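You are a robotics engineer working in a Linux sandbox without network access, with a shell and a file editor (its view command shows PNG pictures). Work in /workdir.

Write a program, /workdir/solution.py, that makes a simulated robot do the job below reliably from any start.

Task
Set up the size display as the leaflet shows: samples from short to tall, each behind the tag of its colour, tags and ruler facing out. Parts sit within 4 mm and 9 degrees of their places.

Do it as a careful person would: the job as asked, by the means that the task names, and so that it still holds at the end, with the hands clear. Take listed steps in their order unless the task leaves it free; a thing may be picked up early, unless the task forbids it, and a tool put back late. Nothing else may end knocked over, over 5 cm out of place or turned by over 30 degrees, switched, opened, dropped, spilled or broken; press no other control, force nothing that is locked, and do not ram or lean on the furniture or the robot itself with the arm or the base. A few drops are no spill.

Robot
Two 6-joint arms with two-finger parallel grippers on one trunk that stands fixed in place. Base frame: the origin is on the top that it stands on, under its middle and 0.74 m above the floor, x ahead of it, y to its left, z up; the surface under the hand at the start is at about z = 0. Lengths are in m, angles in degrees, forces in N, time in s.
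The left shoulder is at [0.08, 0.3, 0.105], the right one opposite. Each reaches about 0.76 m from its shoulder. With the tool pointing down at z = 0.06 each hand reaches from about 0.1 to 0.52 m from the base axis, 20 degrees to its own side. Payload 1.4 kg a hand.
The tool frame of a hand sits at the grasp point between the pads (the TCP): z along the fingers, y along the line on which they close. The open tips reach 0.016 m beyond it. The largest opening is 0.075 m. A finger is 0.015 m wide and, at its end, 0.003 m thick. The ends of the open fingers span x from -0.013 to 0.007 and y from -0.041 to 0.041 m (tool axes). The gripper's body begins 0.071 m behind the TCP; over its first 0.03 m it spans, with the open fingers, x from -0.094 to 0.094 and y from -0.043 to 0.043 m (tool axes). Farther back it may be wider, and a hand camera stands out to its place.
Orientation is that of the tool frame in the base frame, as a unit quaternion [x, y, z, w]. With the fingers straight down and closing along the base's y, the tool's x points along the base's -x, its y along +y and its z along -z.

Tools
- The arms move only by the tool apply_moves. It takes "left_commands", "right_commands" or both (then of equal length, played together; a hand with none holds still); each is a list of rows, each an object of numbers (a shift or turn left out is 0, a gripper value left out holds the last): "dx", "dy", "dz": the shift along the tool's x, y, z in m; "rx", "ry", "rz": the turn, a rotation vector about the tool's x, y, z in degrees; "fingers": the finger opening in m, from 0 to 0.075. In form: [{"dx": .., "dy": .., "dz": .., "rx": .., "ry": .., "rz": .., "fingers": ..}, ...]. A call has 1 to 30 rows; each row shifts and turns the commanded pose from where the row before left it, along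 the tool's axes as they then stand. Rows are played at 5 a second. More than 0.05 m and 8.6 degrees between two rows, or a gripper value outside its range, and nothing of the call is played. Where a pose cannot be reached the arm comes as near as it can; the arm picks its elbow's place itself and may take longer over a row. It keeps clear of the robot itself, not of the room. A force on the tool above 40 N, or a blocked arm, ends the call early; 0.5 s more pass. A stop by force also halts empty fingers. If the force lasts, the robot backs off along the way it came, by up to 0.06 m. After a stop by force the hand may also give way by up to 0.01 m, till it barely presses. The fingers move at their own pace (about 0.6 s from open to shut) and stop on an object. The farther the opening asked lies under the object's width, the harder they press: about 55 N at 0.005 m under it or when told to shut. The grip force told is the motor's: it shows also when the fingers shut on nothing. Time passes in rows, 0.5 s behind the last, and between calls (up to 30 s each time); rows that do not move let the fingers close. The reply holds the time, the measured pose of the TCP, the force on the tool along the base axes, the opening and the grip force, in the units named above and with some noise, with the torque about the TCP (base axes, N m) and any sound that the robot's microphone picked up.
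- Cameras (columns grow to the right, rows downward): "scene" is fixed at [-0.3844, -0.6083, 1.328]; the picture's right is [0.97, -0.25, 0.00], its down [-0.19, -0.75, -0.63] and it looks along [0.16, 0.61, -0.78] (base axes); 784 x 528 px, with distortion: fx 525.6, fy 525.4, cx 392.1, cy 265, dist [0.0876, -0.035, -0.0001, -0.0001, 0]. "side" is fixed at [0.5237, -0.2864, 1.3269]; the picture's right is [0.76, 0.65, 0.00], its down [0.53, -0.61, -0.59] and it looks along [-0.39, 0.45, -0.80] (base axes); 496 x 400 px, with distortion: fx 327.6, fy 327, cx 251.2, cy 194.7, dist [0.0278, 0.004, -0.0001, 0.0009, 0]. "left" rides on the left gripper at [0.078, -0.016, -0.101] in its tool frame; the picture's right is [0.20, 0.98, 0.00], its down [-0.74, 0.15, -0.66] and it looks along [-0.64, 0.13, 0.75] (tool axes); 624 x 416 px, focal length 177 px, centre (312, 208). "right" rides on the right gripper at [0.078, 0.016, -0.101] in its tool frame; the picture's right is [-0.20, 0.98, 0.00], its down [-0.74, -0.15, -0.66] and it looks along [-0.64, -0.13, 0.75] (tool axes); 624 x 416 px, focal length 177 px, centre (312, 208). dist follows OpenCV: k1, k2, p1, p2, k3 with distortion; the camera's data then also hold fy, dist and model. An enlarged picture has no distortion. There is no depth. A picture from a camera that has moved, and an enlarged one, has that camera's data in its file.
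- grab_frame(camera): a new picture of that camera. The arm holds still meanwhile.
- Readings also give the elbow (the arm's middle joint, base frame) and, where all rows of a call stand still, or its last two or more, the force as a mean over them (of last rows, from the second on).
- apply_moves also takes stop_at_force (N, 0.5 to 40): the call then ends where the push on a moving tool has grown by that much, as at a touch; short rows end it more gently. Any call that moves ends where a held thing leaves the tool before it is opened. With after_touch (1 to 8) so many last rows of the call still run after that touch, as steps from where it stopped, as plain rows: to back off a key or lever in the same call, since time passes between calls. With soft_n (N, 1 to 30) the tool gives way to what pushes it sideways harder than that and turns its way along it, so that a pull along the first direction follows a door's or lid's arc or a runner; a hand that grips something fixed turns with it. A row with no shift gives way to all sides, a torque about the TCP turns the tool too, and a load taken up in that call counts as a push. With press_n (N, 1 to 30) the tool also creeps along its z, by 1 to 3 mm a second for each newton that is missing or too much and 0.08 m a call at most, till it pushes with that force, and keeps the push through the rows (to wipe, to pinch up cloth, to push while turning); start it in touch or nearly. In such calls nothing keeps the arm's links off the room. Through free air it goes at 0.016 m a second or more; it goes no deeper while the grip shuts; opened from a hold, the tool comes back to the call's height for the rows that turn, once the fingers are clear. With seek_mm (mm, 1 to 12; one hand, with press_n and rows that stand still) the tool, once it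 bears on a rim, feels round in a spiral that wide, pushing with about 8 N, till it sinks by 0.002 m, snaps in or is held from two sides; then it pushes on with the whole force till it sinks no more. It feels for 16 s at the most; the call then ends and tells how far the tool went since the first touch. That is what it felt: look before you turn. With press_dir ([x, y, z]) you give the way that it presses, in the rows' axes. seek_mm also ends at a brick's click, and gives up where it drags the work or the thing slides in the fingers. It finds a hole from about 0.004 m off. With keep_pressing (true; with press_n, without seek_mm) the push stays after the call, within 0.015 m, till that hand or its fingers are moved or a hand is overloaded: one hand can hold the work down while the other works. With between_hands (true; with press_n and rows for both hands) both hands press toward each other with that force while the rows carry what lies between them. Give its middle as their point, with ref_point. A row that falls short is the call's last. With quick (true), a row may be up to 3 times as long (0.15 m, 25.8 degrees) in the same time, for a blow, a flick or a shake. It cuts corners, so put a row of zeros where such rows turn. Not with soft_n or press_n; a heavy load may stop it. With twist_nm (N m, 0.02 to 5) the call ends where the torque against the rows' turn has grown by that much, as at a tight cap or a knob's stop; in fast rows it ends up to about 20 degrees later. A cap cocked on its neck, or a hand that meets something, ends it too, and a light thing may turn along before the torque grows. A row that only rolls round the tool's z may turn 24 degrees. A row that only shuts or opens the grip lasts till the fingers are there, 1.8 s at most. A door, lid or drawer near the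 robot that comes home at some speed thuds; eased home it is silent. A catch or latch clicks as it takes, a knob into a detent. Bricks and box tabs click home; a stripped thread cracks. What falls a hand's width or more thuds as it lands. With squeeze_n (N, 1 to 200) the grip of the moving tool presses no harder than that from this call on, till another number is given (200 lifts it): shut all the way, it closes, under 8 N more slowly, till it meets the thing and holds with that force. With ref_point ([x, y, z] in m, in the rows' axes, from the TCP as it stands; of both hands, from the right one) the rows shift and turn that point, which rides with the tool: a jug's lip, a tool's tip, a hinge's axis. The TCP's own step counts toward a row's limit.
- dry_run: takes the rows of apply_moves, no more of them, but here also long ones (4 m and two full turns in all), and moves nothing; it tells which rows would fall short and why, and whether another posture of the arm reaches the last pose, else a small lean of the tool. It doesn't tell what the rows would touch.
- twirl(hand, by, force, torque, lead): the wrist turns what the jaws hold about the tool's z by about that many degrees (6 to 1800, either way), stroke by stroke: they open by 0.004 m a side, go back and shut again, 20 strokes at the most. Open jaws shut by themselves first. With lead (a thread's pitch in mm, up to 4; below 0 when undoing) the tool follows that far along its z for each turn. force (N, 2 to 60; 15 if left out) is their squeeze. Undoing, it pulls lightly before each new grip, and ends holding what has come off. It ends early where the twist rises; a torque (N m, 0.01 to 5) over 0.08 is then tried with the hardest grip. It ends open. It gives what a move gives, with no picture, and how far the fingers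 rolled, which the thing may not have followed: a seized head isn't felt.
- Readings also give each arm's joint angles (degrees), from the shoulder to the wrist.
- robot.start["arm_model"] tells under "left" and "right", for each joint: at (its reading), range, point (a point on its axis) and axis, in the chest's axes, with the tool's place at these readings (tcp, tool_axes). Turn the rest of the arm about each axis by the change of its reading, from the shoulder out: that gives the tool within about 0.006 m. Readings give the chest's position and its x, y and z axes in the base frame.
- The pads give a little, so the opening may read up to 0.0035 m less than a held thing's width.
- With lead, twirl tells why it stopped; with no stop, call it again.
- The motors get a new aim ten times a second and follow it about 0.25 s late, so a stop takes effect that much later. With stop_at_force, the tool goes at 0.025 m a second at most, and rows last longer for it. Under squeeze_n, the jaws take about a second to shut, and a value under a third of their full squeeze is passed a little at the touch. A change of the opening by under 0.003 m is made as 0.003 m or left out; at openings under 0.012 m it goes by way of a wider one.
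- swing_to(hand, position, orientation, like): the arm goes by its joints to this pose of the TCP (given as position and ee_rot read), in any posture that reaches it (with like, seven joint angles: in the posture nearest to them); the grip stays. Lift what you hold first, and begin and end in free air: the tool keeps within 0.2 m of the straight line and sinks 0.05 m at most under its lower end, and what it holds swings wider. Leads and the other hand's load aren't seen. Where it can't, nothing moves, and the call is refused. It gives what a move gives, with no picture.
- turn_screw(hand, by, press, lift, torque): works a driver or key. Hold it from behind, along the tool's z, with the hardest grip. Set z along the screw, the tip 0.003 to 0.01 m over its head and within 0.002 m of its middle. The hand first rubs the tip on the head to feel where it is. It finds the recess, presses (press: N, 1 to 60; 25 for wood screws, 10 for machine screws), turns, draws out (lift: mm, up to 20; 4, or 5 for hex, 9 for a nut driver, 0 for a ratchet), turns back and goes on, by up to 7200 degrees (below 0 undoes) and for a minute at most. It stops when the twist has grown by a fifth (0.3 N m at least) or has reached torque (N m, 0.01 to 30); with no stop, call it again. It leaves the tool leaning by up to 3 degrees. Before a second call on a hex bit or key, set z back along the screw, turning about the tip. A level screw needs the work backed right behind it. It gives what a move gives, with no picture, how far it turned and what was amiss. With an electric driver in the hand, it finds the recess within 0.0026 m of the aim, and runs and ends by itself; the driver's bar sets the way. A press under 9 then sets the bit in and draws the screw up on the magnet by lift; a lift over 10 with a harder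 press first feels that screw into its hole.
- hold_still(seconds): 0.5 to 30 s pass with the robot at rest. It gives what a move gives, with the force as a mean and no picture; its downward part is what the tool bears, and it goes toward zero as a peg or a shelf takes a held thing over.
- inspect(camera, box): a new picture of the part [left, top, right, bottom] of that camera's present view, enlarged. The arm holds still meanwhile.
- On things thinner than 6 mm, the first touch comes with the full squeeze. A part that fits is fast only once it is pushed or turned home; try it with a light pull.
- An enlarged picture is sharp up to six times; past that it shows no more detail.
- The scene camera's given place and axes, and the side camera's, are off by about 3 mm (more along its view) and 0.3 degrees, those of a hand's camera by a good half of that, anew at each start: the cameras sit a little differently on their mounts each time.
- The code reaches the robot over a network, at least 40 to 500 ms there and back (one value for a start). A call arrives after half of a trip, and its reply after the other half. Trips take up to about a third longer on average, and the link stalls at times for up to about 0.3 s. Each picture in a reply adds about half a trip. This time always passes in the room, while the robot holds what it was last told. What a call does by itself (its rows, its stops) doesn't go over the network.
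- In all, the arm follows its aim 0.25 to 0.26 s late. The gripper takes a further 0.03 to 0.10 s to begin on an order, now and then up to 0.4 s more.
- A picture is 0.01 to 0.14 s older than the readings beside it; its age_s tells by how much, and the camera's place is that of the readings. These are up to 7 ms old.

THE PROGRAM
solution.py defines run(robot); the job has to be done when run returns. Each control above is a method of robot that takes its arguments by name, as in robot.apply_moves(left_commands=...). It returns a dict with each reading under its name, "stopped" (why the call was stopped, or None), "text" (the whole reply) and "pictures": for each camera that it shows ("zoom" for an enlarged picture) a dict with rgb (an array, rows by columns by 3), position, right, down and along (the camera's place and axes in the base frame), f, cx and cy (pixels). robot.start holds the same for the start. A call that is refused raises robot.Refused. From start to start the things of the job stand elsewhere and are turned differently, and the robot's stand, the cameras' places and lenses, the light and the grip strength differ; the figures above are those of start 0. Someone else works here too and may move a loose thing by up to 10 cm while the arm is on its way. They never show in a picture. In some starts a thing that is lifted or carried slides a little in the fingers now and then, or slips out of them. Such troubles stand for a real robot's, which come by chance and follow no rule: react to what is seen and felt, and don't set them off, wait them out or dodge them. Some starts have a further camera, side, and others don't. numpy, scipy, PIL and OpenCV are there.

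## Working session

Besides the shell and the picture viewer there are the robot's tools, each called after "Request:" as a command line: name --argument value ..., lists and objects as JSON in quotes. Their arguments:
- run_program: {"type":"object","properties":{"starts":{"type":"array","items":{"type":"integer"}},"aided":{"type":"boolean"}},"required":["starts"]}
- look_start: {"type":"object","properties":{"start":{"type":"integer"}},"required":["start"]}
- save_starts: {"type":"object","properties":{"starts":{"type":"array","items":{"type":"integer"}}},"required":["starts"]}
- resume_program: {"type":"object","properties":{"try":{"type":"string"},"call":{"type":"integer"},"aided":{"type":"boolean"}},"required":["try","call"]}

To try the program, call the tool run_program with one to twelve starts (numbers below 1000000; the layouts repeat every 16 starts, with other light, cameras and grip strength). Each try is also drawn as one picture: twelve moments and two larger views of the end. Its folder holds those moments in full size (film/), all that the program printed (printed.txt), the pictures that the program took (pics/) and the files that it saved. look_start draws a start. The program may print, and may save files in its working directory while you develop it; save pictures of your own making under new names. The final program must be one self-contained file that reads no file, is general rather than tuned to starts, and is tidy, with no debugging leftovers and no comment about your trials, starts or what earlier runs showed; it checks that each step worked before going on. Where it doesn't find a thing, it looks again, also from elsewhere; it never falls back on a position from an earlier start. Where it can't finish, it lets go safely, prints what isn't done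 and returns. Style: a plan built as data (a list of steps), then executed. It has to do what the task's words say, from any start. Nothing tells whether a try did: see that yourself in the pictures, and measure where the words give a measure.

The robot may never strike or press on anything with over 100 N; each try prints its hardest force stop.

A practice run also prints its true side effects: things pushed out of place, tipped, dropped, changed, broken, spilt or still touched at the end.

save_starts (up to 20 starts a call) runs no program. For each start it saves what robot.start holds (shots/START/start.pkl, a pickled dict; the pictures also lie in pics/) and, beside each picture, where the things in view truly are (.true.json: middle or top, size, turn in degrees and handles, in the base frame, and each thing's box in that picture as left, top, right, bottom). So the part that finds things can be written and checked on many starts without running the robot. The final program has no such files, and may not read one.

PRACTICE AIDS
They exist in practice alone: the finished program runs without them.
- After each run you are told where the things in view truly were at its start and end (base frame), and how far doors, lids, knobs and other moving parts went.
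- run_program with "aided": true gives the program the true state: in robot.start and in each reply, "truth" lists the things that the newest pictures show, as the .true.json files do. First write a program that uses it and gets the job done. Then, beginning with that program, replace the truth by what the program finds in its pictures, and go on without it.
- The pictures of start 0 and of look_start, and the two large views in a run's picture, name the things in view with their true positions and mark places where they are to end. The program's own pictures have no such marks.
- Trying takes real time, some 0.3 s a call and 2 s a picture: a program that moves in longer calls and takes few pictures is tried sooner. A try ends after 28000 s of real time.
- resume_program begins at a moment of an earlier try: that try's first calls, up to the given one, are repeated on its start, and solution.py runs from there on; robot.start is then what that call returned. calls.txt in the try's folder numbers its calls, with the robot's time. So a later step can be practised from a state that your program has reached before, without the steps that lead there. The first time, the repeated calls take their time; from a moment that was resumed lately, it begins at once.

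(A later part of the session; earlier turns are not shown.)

```bash
cd /workdir; cat src/70_worker.py
```

```text
# ---------------------------------------------------------------- the skills

def around(thing, room):
    """The corners of a box round a thing."""
    return np.vstack([apply(thing.pose, thing.shape.corners) + room * np.array(way) for way in np.vstack([np.eye(3), -np.eye(3)])])


@dataclass
class Load:
    """A part that is in a hand, the seat that it is meant for, and how often it has missed that."""
    part: Thing
    grip: Grip
    seat: Seat
    misses: int = 0


class Worker:
    def __init__(self, robot):
        self.arms = [Arm(robot, hand) for hand in SIDES]
        self.scene, self.load = None, None
        self.arm = self.arms[0]     # the one that is out over the bench

    # Getting about

    def room(self, arm, **limits):
        if self.load and self.load.grip.arm is arm:
            return Room(self.scene, arm, arm.width, apply(inv(self.load.grip.tool), self.load.part.shape.skin), **limits)
        return Room(self.scene, arm, arm.opening, **limits)

    def park(self, **limits):
        if joint_distance(self.arm.read, self.arm.parked) > 0.02:
            self.room(self.arm, **limits).go(self.arm.parked)

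    def use(self, arm):
        if arm is not self.arm:
            self.park()
            self.arm = arm

    def walk_round(self, arm, points, near, far, count, **limits):
        """Stop at several places from which the arm's camera sees these points."""
        self.use(arm)
        room, used = self.room(arm, **limits), []
        with suppress(Failed):
            arm.rise(TRAVEL_GAP - room.gaps(arm.read[None])[0, 0])
        for _ in range(count):
            q = room.vantage(points, near, far, used)
            if q is not None:
                used.append(q)
                with suppress(Failed):
                    room.go(q)
                    yield

    def nearest_arm(self, thing):
        return min(self.arms, key=lambda arm: norm((arm.foot - thing.pose)[:3, 3]))

    # Looking

    def sweep(self, yaws):
        """Views of the whole bench from both hands, high above it."""
        views = []
        for arm in self.arms:
            for way in (1, -1):
                for yaw in yaws[::way]:
                    arm.travel([raised(yaw * arm.side, -15 * way * arm.side, 90 * way * arm.side)])
                    views += [look(arm), zoom(arm, (0, 0, 312, 208)), zoom(arm, (312, 0, 624, 208))]
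            arm.travel([arm.parked])
        return views

    def survey(self):
        """Find the things. Views of the board, from afar and then from ever nearer, tell the arms' errors."""
        for arm in self.arms:
            arm.rise(0.03)
            arm.travel([raised(arm.read[0] / DEG)], fingers=0.012)
        views = self.sweep(range(-80, 101, 30))
        for arm in self.arms:
            arm.gains = whiteness([view.rgb for view in views[::3] if view.arm is arm])
        self.scene = Scene(self.arms, views, find_board(views))
        for margin in (25 * MM, 0.0):
            board, things = self.scene.board, self.scene.others(self.scene.board)
            top = apply(board.pose, [row[0] for row in BOARD.rims[::5]])
            for arm in self.arms:
                views += [look(arm, around(board, 0.02)) for _ in self.walk_round(arm, top, 0.17, 0.3 + 2 * margin, 4, margin=margin)]
                self.park(margin=margin)
            pose = calibrate(views, board.pose, 12 * MM, things=things, roam=True)
            self.scene = Scene(self.arms, views, calibrate(views, pose, 5 * MM, things=things))
        self.settle_doubts()

    def seek(self, thing, radius, floor=0.0):
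        """Look for a thing round the place where it was, from several sides; tells whether it is found."""
        middle = apply(thing.pose, thing.shape.corners.mean(0))
        ring = middle + Rod.spokes(np.arange(8) * np.pi / 4) * (radius + thing.shape.radius)
        arm, views = self.load.grip.arm if self.load else self.nearest_arm(thing), []
        for _ in self.walk_round(arm, np.vstack([middle, (middle + ring) / 2]), 0.16 + radius / 2, 0.27 + radius / 2, 5, floor=floor):
            views.append(look(arm, np.vstack([ring, around(thing, 0.01)])))
            if len(views) >= 3 and self.scene.find_again(thing, views, radius):
                return True
        return False

    def settle_doubts(self):
        """Take a closer look at the glimpses of parts that are still missing."""
        for part in list(self.scene.doubts):
            if self.scene.missing(part.shape):
                self.scene.doubts.remove(part)
                self.seek(part, 0.03)

    def look_again(self, name, shape):
        """Search for a missing part where it was glimpsed, then all over the bench from new places."""
        self.settle_doubts()
        if self.scene.missing(shape):
            self.park()
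            self.scene.find_parts(name, shape, self.sweep(np.arange(-75, 96, 28) + RANDOM.uniform(-5, 5)), rests(shape))
            self.settle_doubts()

    def in_hand(self):
        if not self.load:
            return []
        self.load.part.pose = self.load.grip.arm.tool() @ inv(self.load.grip.tool)
        return [self.load.part]

    def look_round(self):
        """A wide view, in which everything has to be where it was."""
        view = look(self.arm)
        self.scene.watch(view, self.in_hand())
        return view

    def measure(self, thing, view, reach, tilt=0.4 * DEG):
        """The pose of a resting thing in a near view. The low things that stand in it help to tell."""
        group = [inner for inner in self.scene.with_contents(thing) if inner is thing or inner.shape.height < 0.05]
        spread = sliding(thing.pose, reach, 6 * DEG if thing.shape.turns or lying(thing.pose) else 1e-4, 3 * MM, tilt)
        others, is_part = self.scene.others(*group) + self.in_hand(), bool(thing.shape.holds)
        lenient = thing.shape not in TAGS.values()      # by its edges alone, an empty slot would pass for a tag
        fits = [fit(Group(group), [view], thing.pose @ shift(x), spread, others, reach, lenient=lenient)
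                for x in ((0,) if is_part else (0, -6 * MM, 6 * MM))]
        seen = max(fits, key=lambda seen: seen.count * seen.support ** 2 * (1.05 if seen is fits[0] else 1))
        print("   see", thing.name, round(seen.support, 2), seen.count, untwist(inv(thing.pose) @ seen.pose) / U, [f is seen for f in fits].index(True))  # dbg
        if seen.count < 0.5 * seen.sought or (is_part and seen.count < 12):
            raise Lost(thing)
        return seen.pose if seen.count >= 12 else thing.pose

    def relocate(self, thing, view, reach=10 * MM):
        """Correct the pose of a resting thing and its contents; gives how far it was off."""
        before = thing.pose
        self.scene.move(thing, self.measure(thing, view, reach))
        return norm((thing.pose - before)[:3, 3])

    def measure_grip(self, view):
        """Correct how the part sits in the hand: it may have slid or swung between the pads."""
        part, grip = self.load.part, self.load.grip
        if not grip.is_shut_on_part():
            raise Failed(f"the {part.name} slipped out of the fingers")
        held, best = inv(grip.tool), 0.25
        for slid, swung in ((1, 0), (3, 0), (3, -15), (3, 15), (3, -30), (3, 30)):
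            start = PAD @ turn(Y, swung * DEG) @ inv(PAD) @ held
            spread = spread_in(start, [2 * MM * slid, 1 * MM, 2 * MM * slid, 0.6 * DEG, 1.5 * DEG * slid ** 2, 0.8 * DEG])
            seen = fit(part.shape, [view], view.tool @ start, spread, self.scene.things, 6 * MM * slid, lenient=True)
            print("   held", round(seen.support, 2), seen.count, untwist(inv(view.tool) @ seen.pose @ inv(held)) / U)  # dbg
            if seen.support > best + 0.15 and seen.count >= 12:
                grip.tool, best = inv(seen.pose) @ view.tool, seen.support
            if best > 0.8:
                break

    def sight(self, seat):
        """Measure the seat's holder and the part in the hand in one picture."""
        place = Thing("seat", PLINTH, seat.pose)
        view = look(self.arm, np.vstack([around(self.in_hand()[0], 0.008), around(place, 0.04)]))
        self.measure_grip(view)
        self.relocate(seat.holder, view, 5 * MM)

    # Taking and placing

    def take(self, part, grip, seat):
        arm, opening = grip.arm, grip.width + SPARE
        holder = self.scene.holder_of(part)
        self.use(arm)
        if arm.opening > opening:
            arm.set_fingers(opening)
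        for _ in range(3):
            tool = part.pose @ grip.tool
            way = way_out(self.scene, arm, part, part.pose, tool, grip.width)[1]
            if way is None:
                raise Failed(f"there is no room to take the {part.name}")
            self.room(arm).go(arm.solve(shift(*way) @ tool))
            if arm.opening < opening:
                arm.set_fingers(opening)
            view = self.look_round()
            if holder and part.shape.turns == 1:
                off = self.relocate(holder, view)
                with suppress(Lost):
                    self.relocate(holder, look(arm, around(part, 0.05)), 4 * MM)
            else:
                off = self.relocate(part, look(arm, around(part, 0.025)))
            if off < 7 * MM:
                break
        tool, depth = part.pose @ grip.tool, self.scene.depth_of(part)
        try:
            arm.glide(shift(*way * 0.75) @ tool)
            arm.glide(shift(*way * 0.08) @ tool)
            arm.home_in(tool, PAD[:3, 3], 1.5 * MM)
            print("   land", untwist(inv(tool) @ arm.tool()) / U)  # dbg
            arm.set_fingers(0)
            print("   width", arm.width / MM, grip.width / MM)  # dbg
            if not grip.is_shut_on_part():
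                raise Lost(part)
        except Failed:
            arm.set_fingers(opening)
            arm.glide(shift(*way) @ tool)
            raise
        grip.tool = grip.tool @ twist(untwist(inv(tool) @ arm.tool()) * [1, 0, 1, 0, 1, 0])     # the pads square up the rest
        self.scene.things.remove(part)
        self.load = Load(part, grip, seat)
        arm.glide(shift(z=depth + HOVER) @ arm.tool(arm.read))
        self.measure_grip(look(arm, around(self.in_hand()[0], 0.012)))

    def insert(self):
        """Dip the part's toe into the seat, draw it to the wall, stand the part up there and press it home. Gives its pose."""
        part, grip, arm = self.load.part, self.load.grip, self.arm
        for margin in (0, -2.5 * MM):
            cost, entry = choose_entry(self.scene, part, grip, self.load.seat, variants(part.shape), margin)
            if np.isfinite(cost):
                break
        else:
            raise Failed(f"there is no room to set the {part.name} in")
        seat = entry.seat
        print("  entry", round(cost, 2), entry.toe / MM, entry.slant / DEG, "in tool", unit(entry.inset) @ grip.tool[:3, :3])  # dbg
        for _ in range(3):
            self.room(arm).go(arm.solve(entry.pose(HOVER) @ grip.tool))
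            if self.relocate(seat.holder, self.look_round(), 12 * MM) < 8 * MM:
                break
        self.sight(seat)
        arm.glide(entry.pose(5 * MM) @ grip.tool)
        self.sight(seat)
        toe = apply(inv(grip.tool), entry.toe)
        wall = apply(entry.pose(0, 0), entry.toe)
        toward = -seat.pose[:3, :3] @ entry.inset / INSET
        across = seat.pose[:3, Y] if part.shape.turns == 1 else unit(toward)

        def off():
            return apply(arm.tool(), toe) - wall

        def dbg(tag):  # dbg
            print("    ", tag, off() @ seat.pose[:3, :3] / MM, untwist(inv(seat.pose) @ arm.tool() @ inv(grip.tool))[3:] / DEG, (arm.aim - arm.read) / DEG)  # dbg

        def dip(aside):
            over = shift(*aside * across) @ entry.pose(1.5 * MM) @ grip.tool
            if aside:
                arm.glide(shift(z=1.5 * MM) @ over)
            arm.home_in(over, toe, 0.7 * MM)
            dbg("over")  # dbg
            for _ in range(2):
                arm.nudge(toe, -UP * (off()[Z] + INSET + 0.5 * MM))
                dbg("dip ")  # dbg
                if off()[Z] < -2.5 * MM or abs(off() @ across - aside) > 2 * MM and part.shape.turns == 1:
                    break
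            return off()[Z] < -2.5 * MM

        if not any(dip(aside * MM) for aside in (0, 1.2, -1.2)):
            raise Failed(f"the {part.name} missed its seat")
        arm.nudge(toe, (1 - off() @ toward / (toward @ toward * MM)) * MM * toward - UP * np.clip(off()[Z] + INSET, 0, 0.5 * MM))
        dbg("wall")  # dbg
        for _ in range(2):
            arm.sway(toe, 0.2 * across, 0.9 * toward)
            dbg("push")  # dbg
            if off() @ unit(toward) > -2 * MM:
                break
        home = seat.pose @ grip.tool
        arm.glide(shift(z=max(seat.depth + off()[Z] - 3 * MM, 0)) @ home, 0.015, toe, 1.1 * toward - 2 * UP)
        dbg("up  ")  # dbg
        arm.glide(home, 0.015, toe, -4 * UP)
        dbg("home")  # dbg
        for _ in range(2):
            if off()[Z] + seat.depth > 2 * MM:
                arm.wiggle(toe, -2 * UP)
                dbg("wigg")  # dbg
        if off()[Z] + seat.depth > 3.5 * MM or norm(off()[:2]) > 9 * MM:
            raise Failed(f"the {part.name} did not go in")
        return seat.pose

    def set_down(self):
        """Stand the part on the bare bench. Gives its pose."""
        part, grip, seat, arm = self.load.part, self.load.grip, self.load.seat, self.arm
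        costs = station_costs(self.scene, arm, part, seat.pose, 0.0, grip.tool[None], np.array([grip.width]))[0]
        if np.isinf(costs.min()):
            raise Failed(f"there is no room to set the {part.name} down")
        pose = seat.pose @ variants(part.shape)[costs.argmin()]
        self.room(arm).go(arm.solve(shift(z=HOVER) @ pose @ grip.tool))
        self.measure_grip(look(arm, around(self.in_hand()[0], 0.012)))
        arm.glide(pose @ grip.tool, 0.015, inv(grip.tool)[:3, 3], -3 * UP)
        return standing(*self.in_hand()[0].pose[:2, 3], heading(pose))

    def place(self):
        """Bring the part to its seat, let go of it and look how it stands."""
        part, grip, seat, arm = self.load.part, self.load.grip, self.load.seat, self.arm
        part.pose = self.insert() if seat.depth else self.set_down()
        arm.play([arm.read, arm.read])
        arm.set_fingers(grip.width + SPARE)
        self.load = None
        tool = arm.tool(arm.read)
        way = way_out(self.scene, arm, part, part.pose, shift(z=2 * MM) @ tool, grip.width)[1]
        self.scene.things.append(part)
        arm.glide(shift(*UP * 0.03 if way is None else way) @ tool, 0.05)
        if seat.depth:
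            self.confirm(part, seat)
        else:
            self.relocate(part, look(arm, around(part, 0.04)))

    def confirm(self, part, seat):
        """Look whether a part is in its seat: from where the hand is, then from other sides."""
        pose, points = None, apply(part.pose, part.shape.skin[part.shape.skin[:, Z] > seat.depth])
        for _ in itertools.chain([None], self.walk_round(self.arm, points, 0.15, 0.25, 3)):
            view = look(self.arm, around(part, 0.04))
            with suppress(Lost):
                self.relocate(seat.holder, view, 6 * MM)
                pose = self.measure(part, view, 4 * MM, 3 * DEG)
                if seat.has(Thing(part.name, part.shape, pose)):
                    return
        if pose is None:
            raise Lost(part)
        part.pose = pose

    # Deciding

    def stops_for(self, part, seats=()):
        """Where a part can wait while the hand takes a new grip: on the bench or, if it is thin, in a slot."""
        if part.shape.turns != 1:
            return self.scene.open_spots()
        seats = [*seats] + [Seat(rack, local, RACK.height - local[Z, 3]) for rack in self.scene.like(RACK)
                            for local in (RACK_SEATS[:1] if part.shape is RULER else RACK_SEATS[1:])]
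        return [Seat(stop.holder, stop.local @ turn(Z, yaw), stop.depth) for stop in seats for yaw in (0, np.pi)
                if all(norm((stop.pose - thing.pose)[:3, 3]) > 0.01 for thing in self.scene.others(part, stop.holder))]

    def choose(self, parts, seat):
        """Which of these parts to take, the grip, and where to take it: to the seat or to a stop on the way."""
        parts = [part for part in parts if norm((part.pose - seat.pose)[:3, 3]) < 0.025] or parts
        starts = [(part, (part.pose, self.scene.depth_of(part))) for part in parts]
        moves = [(grip.cost, part, grip, seat) for part, start in starts if (grip := choose_grip(self.scene, part, start, seat))]
        for part, start in () if moves else starts:
            for stop in self.stops_for(part, [seat]):
                if (second := choose_grip(self.scene, part, (stop.pose, stop.depth), seat)) and (
                        first := choose_grip(self.scene, part, start, stop)):
                    moves.append((first.cost + second.cost, part, first, stop))
        return min(moves, key=lambda move: move[0])[1:] if moves else None

    def recover(self, trouble):
        """Get clear after something went wrong, and find what is lost."""
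        print("  TROUBLE", trouble)  # dbg
        lost = trouble.thing if isinstance(trouble, Lost) else None
        with suppress(Failed):
            if self.load and not self.load.grip.is_shut_on_part():
                lost, self.load = self.in_hand()[0], None
                lost.pose = standing(*lost.pose[:2, 3])
            if self.load:
                self.load.misses += 1
                rim = self.load.seat.pose[Z, 3] + self.load.seat.depth
                self.arm.rise(rim + HOVER - self.in_hand()[0].pose[Z, 3])
            if lost:
                top = max(thing.pose[Z, 3] + thing.shape.height for thing in self.scene.with_contents(lost))
                if not self.seek(lost, 0.13, min(top, 0.1)) and lost.shape.holds:
                    self.scene.things = self.scene.others(lost)

    def put_aside(self):
        """Put whatever is in the hand down where it can wait."""
        for stop in self.stops_for(self.load.part) if self.load else ():
            try:
                if self.load:
                    self.load.seat = stop
                    self.place()
            except Failed as trouble:
                self.recover(trouble)

    def set_up(self, name, shape, seat, is_placed):
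        """Get a part of this shape into the seat, in several attempts if need be."""
        trouble, searched = "it does not stay in its place", False
        for _ in range(10):
            try:
                if self.load and self.load.misses >= 3:
                    self.put_aside()
                if not self.load:
                    if any(seat.has(part) for part in self.scene.like(shape)):
                        return
                    parts = [part for part in self.scene.like(shape) if not is_placed(part)]
                    if not parts and not searched:
                        searched = True
                        self.look_again(name, shape)
                        continue
                    if not (move := self.choose(parts, seat)):
                        trouble = "it is out of reach" if parts else "it was not found"
                        break
                    print("  take", move[0].name, move[0].pose[:3, 3] / MM, move[1].arm.hand, round(move[1].cost, 2), round(lean(move[1].tool @ TOOL_DOWN) / DEG), round(move[1].width / MM), move[2] is seat)  # dbg
                    self.take(*move)
                self.place()
            except Failed as failure:
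                trouble = str(failure)
                self.recover(failure)
        self.put_aside()
        raise Failed(trouble)

    def review(self):
        """Look at the whole display from several sides, and find whatever has left its place."""
        board = self.scene.board
        for _ in self.walk_round(self.nearest_arm(board), around(board, 0.0)[:8], 0.22, 0.34, 3, margin=10 * MM):
            try:
                self.look_round()
            except Lost as trouble:
                self.recover(trouble)
```

```bash
cd /workdir; cat src/60_planner.py src/80_plan.py
```

```text
# ---------------------------------------------------------------- keeping clear

# Balls (x, y, z, radius) that cover the upper arm, the forearm and the wrist, each in its own frame.
ARM_BALLS = [np.array(balls) * MM for balls in (
    [(x, 0, z, 29) for z in range(60, 280, 30) for x in (-8, 16)],
    [(0, 0, 0, 40), (25, 0, 35, 36)] + [(x, 0, 60, 34) for x in range(55, 250, 32)],
    [(0, 0, 0, 38), (0, 0, -74, 34), (38, 0, -74, 35), (25, 0, -35, 32)])]
# For a finger: z, some x, the radius, and how far the middle lies behind the pad (mm).
FINGER_BALLS = [(13, (1, 6), 3, 1.5), (3, (-9, -2, 5), 3.5, 2), (-9, (-19, -6, 5), 4.5, 3), (-22, (-30, -12, 3), 7, 6),
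                (-37, (-46, -28, -12, 2), 10, 9), (-58, (-86, -65, -44, -23, -2), 14, 13)]
BODY_BALLS = ([(x, y, -84, 16) for x in (-80, -61, -42, -23, -4) for y in (-28, 0, 28)]
              + [(-44, 0, z, 36) for z in (-115, -150, -185)])
CAMERA_BALLS = [(15, -3, -115, 14), (40, -8, -115, 15), (60, -13, -113, 15), (80, -18, -112, 22)]     # left hand
FIXTURES = [Thing("mast", Shape([Rod(30, 0, 900, 0), Rod(55, 0, 100, 0)]))] + [
    Thing("arm's foot", Shape([Block(90, 230, 0, 30, 0)]), shift(0.06, 0.3 * side)) for side in SIDES.values()]
FIXTURES[0].pose = np.eye(4)
LEAST_GAP, TRAVEL_GAP = 2 * MM, 22 * MM
JOINT_REACH = np.array([0.35, 0.35, 0.3, 0.22, 0.17, 0.1])      # how far a turn of each joint moves the hand
RANDOM = np.random.default_rng(0)


def joint_distance(a, b):
    return norm((a - b) * JOINT_REACH)


def nearest_ways(ways, targets):
    """For each target, the way whose last stop is nearest to it, and that stop."""
    stops = np.array([way[-1] for way in ways])
    nearest = joint_distance(targets[:, None], stops).argmin(1)
    return [ways[k] for k in nearest], stops[nearest]


def hand_balls(side, opening):
    fingers = [(x, s * (opening / 2 / MM + behind), z, radius)
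               for z, xs, radius, behind in FINGER_BALLS for x in xs for s in (-1, 1)]
    return np.vstack([fingers, BODY_BALLS, np.multiply(CAMERA_BALLS, [1, side, 1, 1])]) * MM


class Room:
    """The space in which an arm moves while the other is parked, with its fingers at some opening and perhaps a load.

    The arm stays above the floor, and keeps the margin from all things on top of the usual gaps.
    """

    def __init__(self, scene, arm, opening, load=None, ignore=(), floor=0.0, margin=0.0):
        self.scene, self.arm, self.floor, self.margin = scene, arm, floor, margin
        self.hand = hand_balls(arm.side, opening)
        if load is not None:
            self.hand = np.vstack([self.hand, np.pad(load, ((0, 0), (0, 1)))])
        self.things = scene.others(*ignore)
        for other in (other for other in scene.arms if other is not arm):
            upper, fore, _, tool = other.true_links(other.parked)
            self.things += [Thing("arm", UPPER_ARM, upper, 15 * MM), Thing("arm", FOREARM, fore @ shift(0.12), 15 * MM),
                            Thing("arm", Shape([Block(220, 100, -250, 20, 0)]), tool, 15 * MM),
                            Thing("arm", Shape([Rod(70, -105, 45, 0)]), other.foot, 15 * MM)]

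    def gaps(self, q):
        """For each joint position, the gaps to the bench, the clutter, the robot itself and each thing."""
        groups = ARM_BALLS + [self.hand]
        centres = np.concatenate([apply(frame, balls[:, :3]) for frame, balls in zip(self.arm.true_links(q), groups)], 1)
        radii = np.concatenate([balls[:, 3] for balls in groups])
        gaps = [(centres[..., Z] - radii).min(1) - self.floor, (self.scene.clutter_distance(centres) - radii).min(1) - self.margin,
                self.body_gap(q)]
        for thing in self.things:
            corners = apply(thing.pose, thing.shape.corners)
            middle = corners.mean(0)
            near = norm(centres - middle) < norm(corners - middle).max() + 0.08 + self.margin
            gap = np.ones(near.shape)
            if near.any():
                gap[near] = thing.distance(centres[near])
            gaps.append((gap - radii).min(1) - thing.berth - self.margin)
        return np.stack(gaps, -1)

    def body_gap(self, q):
        """The gap to the robot itself. Round a barred position, all that come as near to the body are ruled out."""
        gap = drawn = np.minimum(self.drawn_gap(q), self.drawn_gap(q + self.arm.error[OFFSET]))
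        for barred in self.arm.barred:
            away, limit = joint_distance(q, barred), min(self.drawn_gap(barred[None])[0], 12 * MM)
            gap = np.min([gap, away - 8 * MM, np.maximum(drawn - limit, away - 50 * MM)], axis=0)
        return gap

    def drawn_gap(self, q):
        """The shapes of the robot are drawn with room to spare, so the hand may enter them a little."""
        upper, _, _, tool = links(q)
        frames = [(UPPER_ARM, upper @ shift(0.004)), (SHOULDER, turn(Z, q[:, 0]) @ shift(0.016))]
        frames += [(thing.shape, inv(self.arm.foot) @ thing.pose) for thing in FIXTURES]
        return 5 * MM + np.min([(shape.distance(apply(inv(frame) @ tool, self.hand[:, :3])) - self.hand[:, 3]).min(1)
                                for shape, frame in frames], axis=0)

    def risk(self, q):
        """A cost that grows as gaps narrow and joints near their ends; infinite where the arm can't be."""
        flat = q.reshape(-1, 6)
        cost = np.full(len(flat), np.inf)
        reached = np.isfinite(flat).all(-1)
        if reached.any():
            gaps = self.gaps(flat[reached])
            ends = np.exp(-np.minimum(flat - LOWEST, HIGHEST - flat)[reached] / (3 * DEG)).sum(-1)
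            cost[reached] = np.where(gaps.min(-1) > LEAST_GAP, np.exp(-np.maximum(gaps, 0) / (6 * MM)).sum(-1) + ends, np.inf)
        return cost.reshape(q.shape[:-1])

    def route(self, goal):
        """Joint positions that lead to the goal. Trees of random steps grow from both ends till they meet."""
        ends = np.array([self.arm.read, goal])
        tips, tight = self.arm.tool(ends)[:, :3, 3], self.gaps(ends).min(-1) - 1.5 * MM

        def progress(a, b):
            """How much of each step from a to b is clear; only near the ends may the gaps be narrow."""
            counts = (joint_distance(a, b) / (9 * MM)).astype(int) + 2
            step, t = np.repeat(np.arange(len(a)), counts), np.concatenate([np.arange(1, n + 1) / n for n in counts])
            q = a[step] + t[:, None] * (b - a)[step]
            away = norm(self.arm.tool(q)[:, None, :3, 3] - tips)
            blocked = self.gaps(q).min(-1) < np.minimum(TRAVEL_GAP, (tight + 0.15 * away).min(-1))
            share = np.ones(len(a))
            np.minimum.at(share, step[blocked], (t - 1 / counts[step])[blocked])
            return share

        def shortened(way):
            first, second = np.triu_indices(len(way), 1)
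            cost = np.zeros((len(way),) * 2)
            cost[first, second] = (joint_distance(way[first], way[second]) + 0.02) * (
                (progress(way[first], way[second]) == 1) | (second == first + 1))
            before, kept = dijkstra(cost, indices=0, return_predecessors=True)[1], [len(way) - 1]
            while kept[0]:
                kept.insert(0, before[kept[0]])
            return way[kept]

        if progress(ends[:1], ends[1:])[0] == 1:
            return ends[1:]
        trees = [[ends[:1]], [ends[1:]]]      # each entry is the way from the tree's end to one of its tips
        for attempt in range(40):
            own, other = trees[attempt % 2], trees[1 - attempt % 2]
            targets = ends[0] + np.clip(RANDOM.uniform(-0.3, 1.3, (30, 1)), 0, 1) * (goal - ends[0])
            targets += RANDOM.normal(size=(30, 6)) * min(0.03 + 0.008 * attempt, 0.2) / JOINT_REACH
            targets = np.clip(targets, LOWEST + 2 * DEG, HIGHEST - 2 * DEG)
            ways, starts = nearest_ways(own, targets)
            share = progress(starts, targets)
            grown = [np.vstack([way, start + t * (0.8 if t < 1 else 1) * (target - start)])
                     for way, start, target, t in zip(ways, starts, targets, share) if t > 0]
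            if not grown:
                continue
            own += grown
            reached = np.array([way[-1] for way in grown])
            ways, starts = nearest_ways(other, reached)
            joined = [np.vstack([a, b[::-1]]) for a, b, t in zip(grown, ways, progress(reached, starts)) if t == 1]
            if joined:
                way = shortened(min(joined, key=lambda way: joint_distance(way[:-1], way[1:]).sum())[::1 - attempt % 2 * 2])
                return shortened(np.insert(way, range(1, len(way)), (way[:-1] + way[1:]) / 2, axis=0))[1:]
        raise Failed(f"the {self.arm.hand} arm has no clear way")

    def go(self, goal):
        if np.isnan(goal).any():
            raise Failed(f"the {self.arm.hand} arm cannot reach")
        for _ in range(4):
            with suppress(Barred):
                return self.arm.travel(self.route(goal))
        raise Failed(f"the {self.arm.hand} arm has no way past the robot's body")

    def vantage(self, points, near, far, used=()):
        """A roomy joint position, unlike the used ones, from which the camera has a slanting view of the points."""
        middle, count = points.mean(0), 3000
        spots = middle + RANDOM.uniform([-far, -far, max(self.floor, 0.05) + self.margin], [far, far, 0.24], (count, 3))
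        q = self.arm.solve(standing(*spots.T[:2], RANDOM.uniform(-np.pi, np.pi, count), spots[:, Z])
                           @ turn(Y, RANDOM.uniform(-55, 35, count) * DEG) @ TOOL_DOWN)
        q = q[np.isfinite(q).all(-1) & (spots[:, X] > 0.1)]
        cameras = self.arm.tool(q) @ self.arm.mount()
        rays = middle - cameras[:, :3, 3]
        slant, ahead = np.arccos(-unit(rays)[:, Z]), np.sum(unit(rays) * cameras[:, :3, Z], -1)
        q = q[(norm(rays) > near) & (norm(rays) < far) & (slant > 25 * DEG) & (slant < 58 * DEG) & (ahead > 0.75)][:120]
        best = (0.0, None)
        for position in q[self.gaps(q).min(-1) > 30 * MM] if len(q) else ():
            view = View(self.arm, q=position)
            seen = view.inside(view.project(points), 10) & ~view.hidden(points, self.things)
            fresh = min([joint_distance(position, other) for other in used] + [0.3])
            best = max(best, (seen.mean() ** 2 * fresh, position), key=lambda pair: pair[0])
        return best[1]


def line(tool, way, count=5):
    """Tool frames from this one on along a straight way."""
    return shift(*np.linspace(np.zeros(3), way, count).T) @ tool


# ---------------------------------------------------------------- choosing a grip

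PAD = shift(z=6 * MM)       # the middle of the pads' touch, in the tool's frame
TIP = np.array([(0, 0, 16), (8, 0, 16), (-13, 0, 3)]) * MM
SPARE = 16 * MM             # how much wider than a part the fingers open
HOVER = 16 * MM             # how high over its holder a part comes and goes
INSET = 4.5 * MM            # how far from a seat's wall a leaning part comes down, and how deep it dips


@dataclass
class Grip:
    arm: Arm
    tool: np.ndarray        # the tool's frame in the part's
    width: float
    cost: float = 0.0

    def is_shut_on_part(self):
        return abs(self.arm.width - self.width + 1 * MM) < min(4 * MM, self.width / 2)


def variants(shape):
    """The turns about its axis that leave a part looking the same."""
    count = shape.turns or 24
    return turn(Z, np.arange(count) * 2 * np.pi / count)


@cache
def grips_of(shape):
    """Tool frames for holding a part, the part's width between the pads for each, and how awkward it is."""
    yaws = np.arange(0, 360, 90) if shape.turns == 1 else [0]
    rows = []
    for height, yaw, tilt in itertools.product(shape.holds, yaws, range(-80, 81, 8)):
        crosswise = abs(tilt) > 45 and shape.turns != 1     # nearer the tips, so that a lying part can be taken
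        tool = turn(Z, yaw * DEG) @ turn(Y, -tilt * DEG) @ TOOL_DOWN @ inv(PAD) @ shift(z=-5 * MM * crosswise)
        tool[Z, 3] += height * MM - apply(tool, TIP)[:, Z].min()
        width = 2 * (0.1 - shape.distance(apply(tool @ PAD, [0, 0.1, 0])))
        by_edges = shape.turns == 1 and yaw % 180 == 90
        balls = hand_balls(1, width + SPARE)
        if (shape.distance(apply(tool, balls[:, :3])) - balls[:, 3]).min() > 5 * MM:
            rows.append((tool, round(width, 4), (tilt / 70) ** 2 + by_edges))
    return [np.array(column) for column in zip(*rows)]


def way_out(scene, arm, part, pose, tool, width):
    """The risk of the best straight way for the open hand to leave a part at this pose, and that way."""
    room, best = Room(scene, arm, width + SPARE, ignore=[part]), (np.inf, None)
    part = Thing(part.name, part.shape, pose)
    room.things.append(part)
    shut = hand_balls(arm.side, 0.0)
    across = unit(tool[:3, X] * [1, 1, 0])
    for way in (-tool[:3, Z], UP, unit(UP + across), unit(UP - across), across, -across):
        for length in (0.03, 0.045, 0.06, 0.08):
            if (part.distance(apply(tool, shut[:, :3]) + way * length) - shut[:, 3]).min() > 12 * MM:
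                risks = room.risk(arm.solve(line(tool, way * length)))
                best = min(best, (risks.mean() + 2 * risks[-1] + 3 * length, way * length), key=lambda pair: pair[0])
                break
    return best


def view_cost(tools, arm, pose):
    """The hand's camera should see a place neither from the side nor from straight above."""
    slant = np.arccos(unit((tools @ arm.mount())[..., :3, 3] - pose[:3, 3])[..., Z])
    return (np.maximum(slant - 55 * DEG, 0) / (20 * DEG)) ** 2 + (np.maximum(20 * DEG - slant, 0) / (30 * DEG)) ** 2


def station_costs(scene, arm, part, pose, depth, tools, widths):
    """What it costs to hold a part at this pose and to lift it from there, for each grip and variant."""
    frames = pose @ variants(part.shape) @ tools[:, None]
    q = arm.solve(np.stack([frames, shift(z=depth + HOVER) @ frames]))
    q[:, ~np.isfinite(q).all((0, -1))] = np.nan
    costs = np.zeros(frames.shape[:2])
    for width in np.unique(widths):
        alike = widths == width
        costs[alike] = Room(scene, arm, width + SPARE, ignore=[part]).risk(q[:, alike]).sum(0)
    return costs + view_cost(frames, arm, pose)


@dataclass
class Entry:
    """A leaning way into a seat: the toe, the lowest point of the part's foot, dips in first and is drawn to the wall."""
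    seat: Seat
    toe: np.ndarray
    inset: np.ndarray       # how far from the wall the toe comes down
    slant: np.ndarray       # the lean, as a rotation vector

    def pose(self, height, inset=1.0):
        """The leaning part's pose, with the toe at this height over the seat's rim."""
        toe = self.toe + inset * self.inset + UP * (self.seat.depth + height)
        return self.seat.pose @ twist(np.r_[toe, self.slant]) @ shift(*-self.toe)


def entries_of(shape, seat):
    """The ways to lean a part into a seat, each with a cost that grows as the lean gets smaller."""
    foot = shape.solids[0]
    if not shape.turns:
        return [(Entry(seat, out * foot.radius, -out * INSET, np.cross(UP, out) * slope * DEG), cost)
                for slope, cost in ((18, 0), (13, 0.4), (8, 1)) for out in Rod.spokes(np.arange(8) * np.pi / 4)]
    if shape.turns == 4:
        return [(Entry(seat, out * foot.half, -out * INSET, np.cross(UP, out) * slope * DEG), cost)
                for slope, cost in ((9, 0), (6, 0.4), (4, 1)) for out in np.array(list(itertools.product((-1, 1), (-1, 1), [0])))]
    return [(Entry(seat, out * foot.half, -out * INSET, np.cross(UP, out) * slope * DEG), cost)
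            for slope, cost in ((13, 0), (10, 0.4), (7, 1.2)) for out in np.array([(-1, 0, 0), (1, 0, 0)])]


def choose_entry(scene, part, grip, seat, turns, margin=0.0):
    """The cost of the best entry with the part in one of these turns about its axis, and that entry."""
    entries, costs = zip(*(pair for turned in turns
                           for pair in entries_of(part.shape, Seat(seat.holder, seat.local @ turned, seat.depth))))
    tools = np.array([[entry.pose(HOVER), entry.pose(-INSET, 0), entry.seat.pose] for entry in entries]) @ grip.tool
    q = grip.arm.solve(tools)
    q[~np.isfinite(q).all((1, 2))] = np.nan
    skin = part.shape.skin[part.shape.skin[:, Z] > seat.depth + 8 * MM]
    room = Room(scene, grip.arm, grip.width, apply(inv(grip.tool), skin), [part], margin=margin)
    costs = costs + room.risk(q).mean(1) + view_cost(tools[:, 0], grip.arm, seat.pose)
    return costs.min(), entries[costs.argmin()]


def choose_grip(scene, part, start, seat):
    """The best grip for carrying a part from a station (a pose and a depth) to a seat, or None."""
    tools, widths, awkward = grips_of(part.shape)
    options = []
    for arm in scene.arms:
        first, last = (station_costs(scene, arm, part, *station, tools, widths) for station in (start, (seat.pose, seat.depth)))
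        costs = first + (last.min(1) + awkward)[:, None]
        for k, variant in zip(*np.unravel_index(np.argsort(costs, None)[:40], costs.shape)):
            options.append((costs[k, variant], arm, k, variant, last[k].argmin()))
    grips = []
    for cost, arm, k, *turned in sorted(options, key=lambda option: option[0]):
        if np.isinf(cost) or len(grips) == 6:
            break
        first, last = variants(part.shape)[turned]
        grip = Grip(arm, first @ tools[k], widths[k], cost)
        grip.cost += way_out(scene, arm, part, start[0], start[0] @ grip.tool, grip.width)[0]
        grip.cost += way_out(scene, arm, part, seat.pose, seat.pose @ last @ tools[k], grip.width)[0]
        if np.isfinite(grip.cost):
            grip.cost += choose_entry(scene, part, grip, seat, [last @ inv(first)])[0]
        if np.isfinite(grip.cost):
            grips.append(grip)
    return min(grips, key=lambda grip: grip.cost, default=None)
# ---------------------------------------------------------------- the plan

@dataclass(eq=False)
class Step:
    """A part, and its place on the board: x and y, and the heights of the seat's floor and rim (mm)."""
    stage: int              # the number of its picture on the leaflet
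    what: str
    shape: Shape
    x: float
    y: float
    floor: float
    rim: float
    after: "Step" = None    # the step that makes its seat

    def seat(self, board):
        return Seat(board, shift(self.x * MM, self.y * MM, self.floor * MM), (self.rim - self.floor) * MM)

    def is_done(self, scene):
        return bool(scene) and any(self.seat(scene.board).has(part) for part in scene.like(self.shape))


PLAN = [Step(2, f"plinth {k + 1}", PLINTH, x, 20, 20, 28) for k, x in enumerate(PLACES)]
PLAN += [Step(3, name, shape, plinth.x, 20, 30, 48, plinth) for (name, shape), plinth in zip(SAMPLES.items(), PLAN)]
PLAN += [Step(4, "ruler", RULER, RULER_PLACE, 20, 8, 28)]
PLAN += [Step(5, f"{name}'s tag", shape, x, -40, 16, 28) for (name, shape), x in zip(TAGS.items(), PLACES)]


def carry_out(worker, troubles):
    """Do the steps that are not done, stage by stage; one that fails gets a second turn at the end of its stage."""
    scene = worker.scene

    def is_placed(part):
        return any(step.shape is part.shape and step.seat(scene.board).has(part) for step in PLAN)

    for _, stage in itertools.groupby(PLAN, lambda step: step.stage):
        for step in list(stage) * 2:
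            if step.after and not step.after.is_done(scene):
                troubles[step] = f"{step.after.what} is not in place"
            elif not step.is_done(scene) and not worker.load:
                print("STEP", step.what)  # dbg
                try:
                    worker.set_up(step.what, step.shape, step.seat(scene.board), is_placed)
                except Failed as failure:
                    troubles[step] = failure


def run(robot):
    worker, troubles = Worker(robot), {}
    try:
        worker.survey()
        carry_out(worker, troubles)
        print("STEP review")  # dbg
        worker.review()
        carry_out(worker, troubles)
        worker.park()
    except Failed as failure:
        print(f"Stopped, as {failure}.")
    for step in PLAN:
        if not step.is_done(worker.scene):
            print(f"Not done: {step.what}, as {troubles.get(step, 'the work did not get that far')}.")
```

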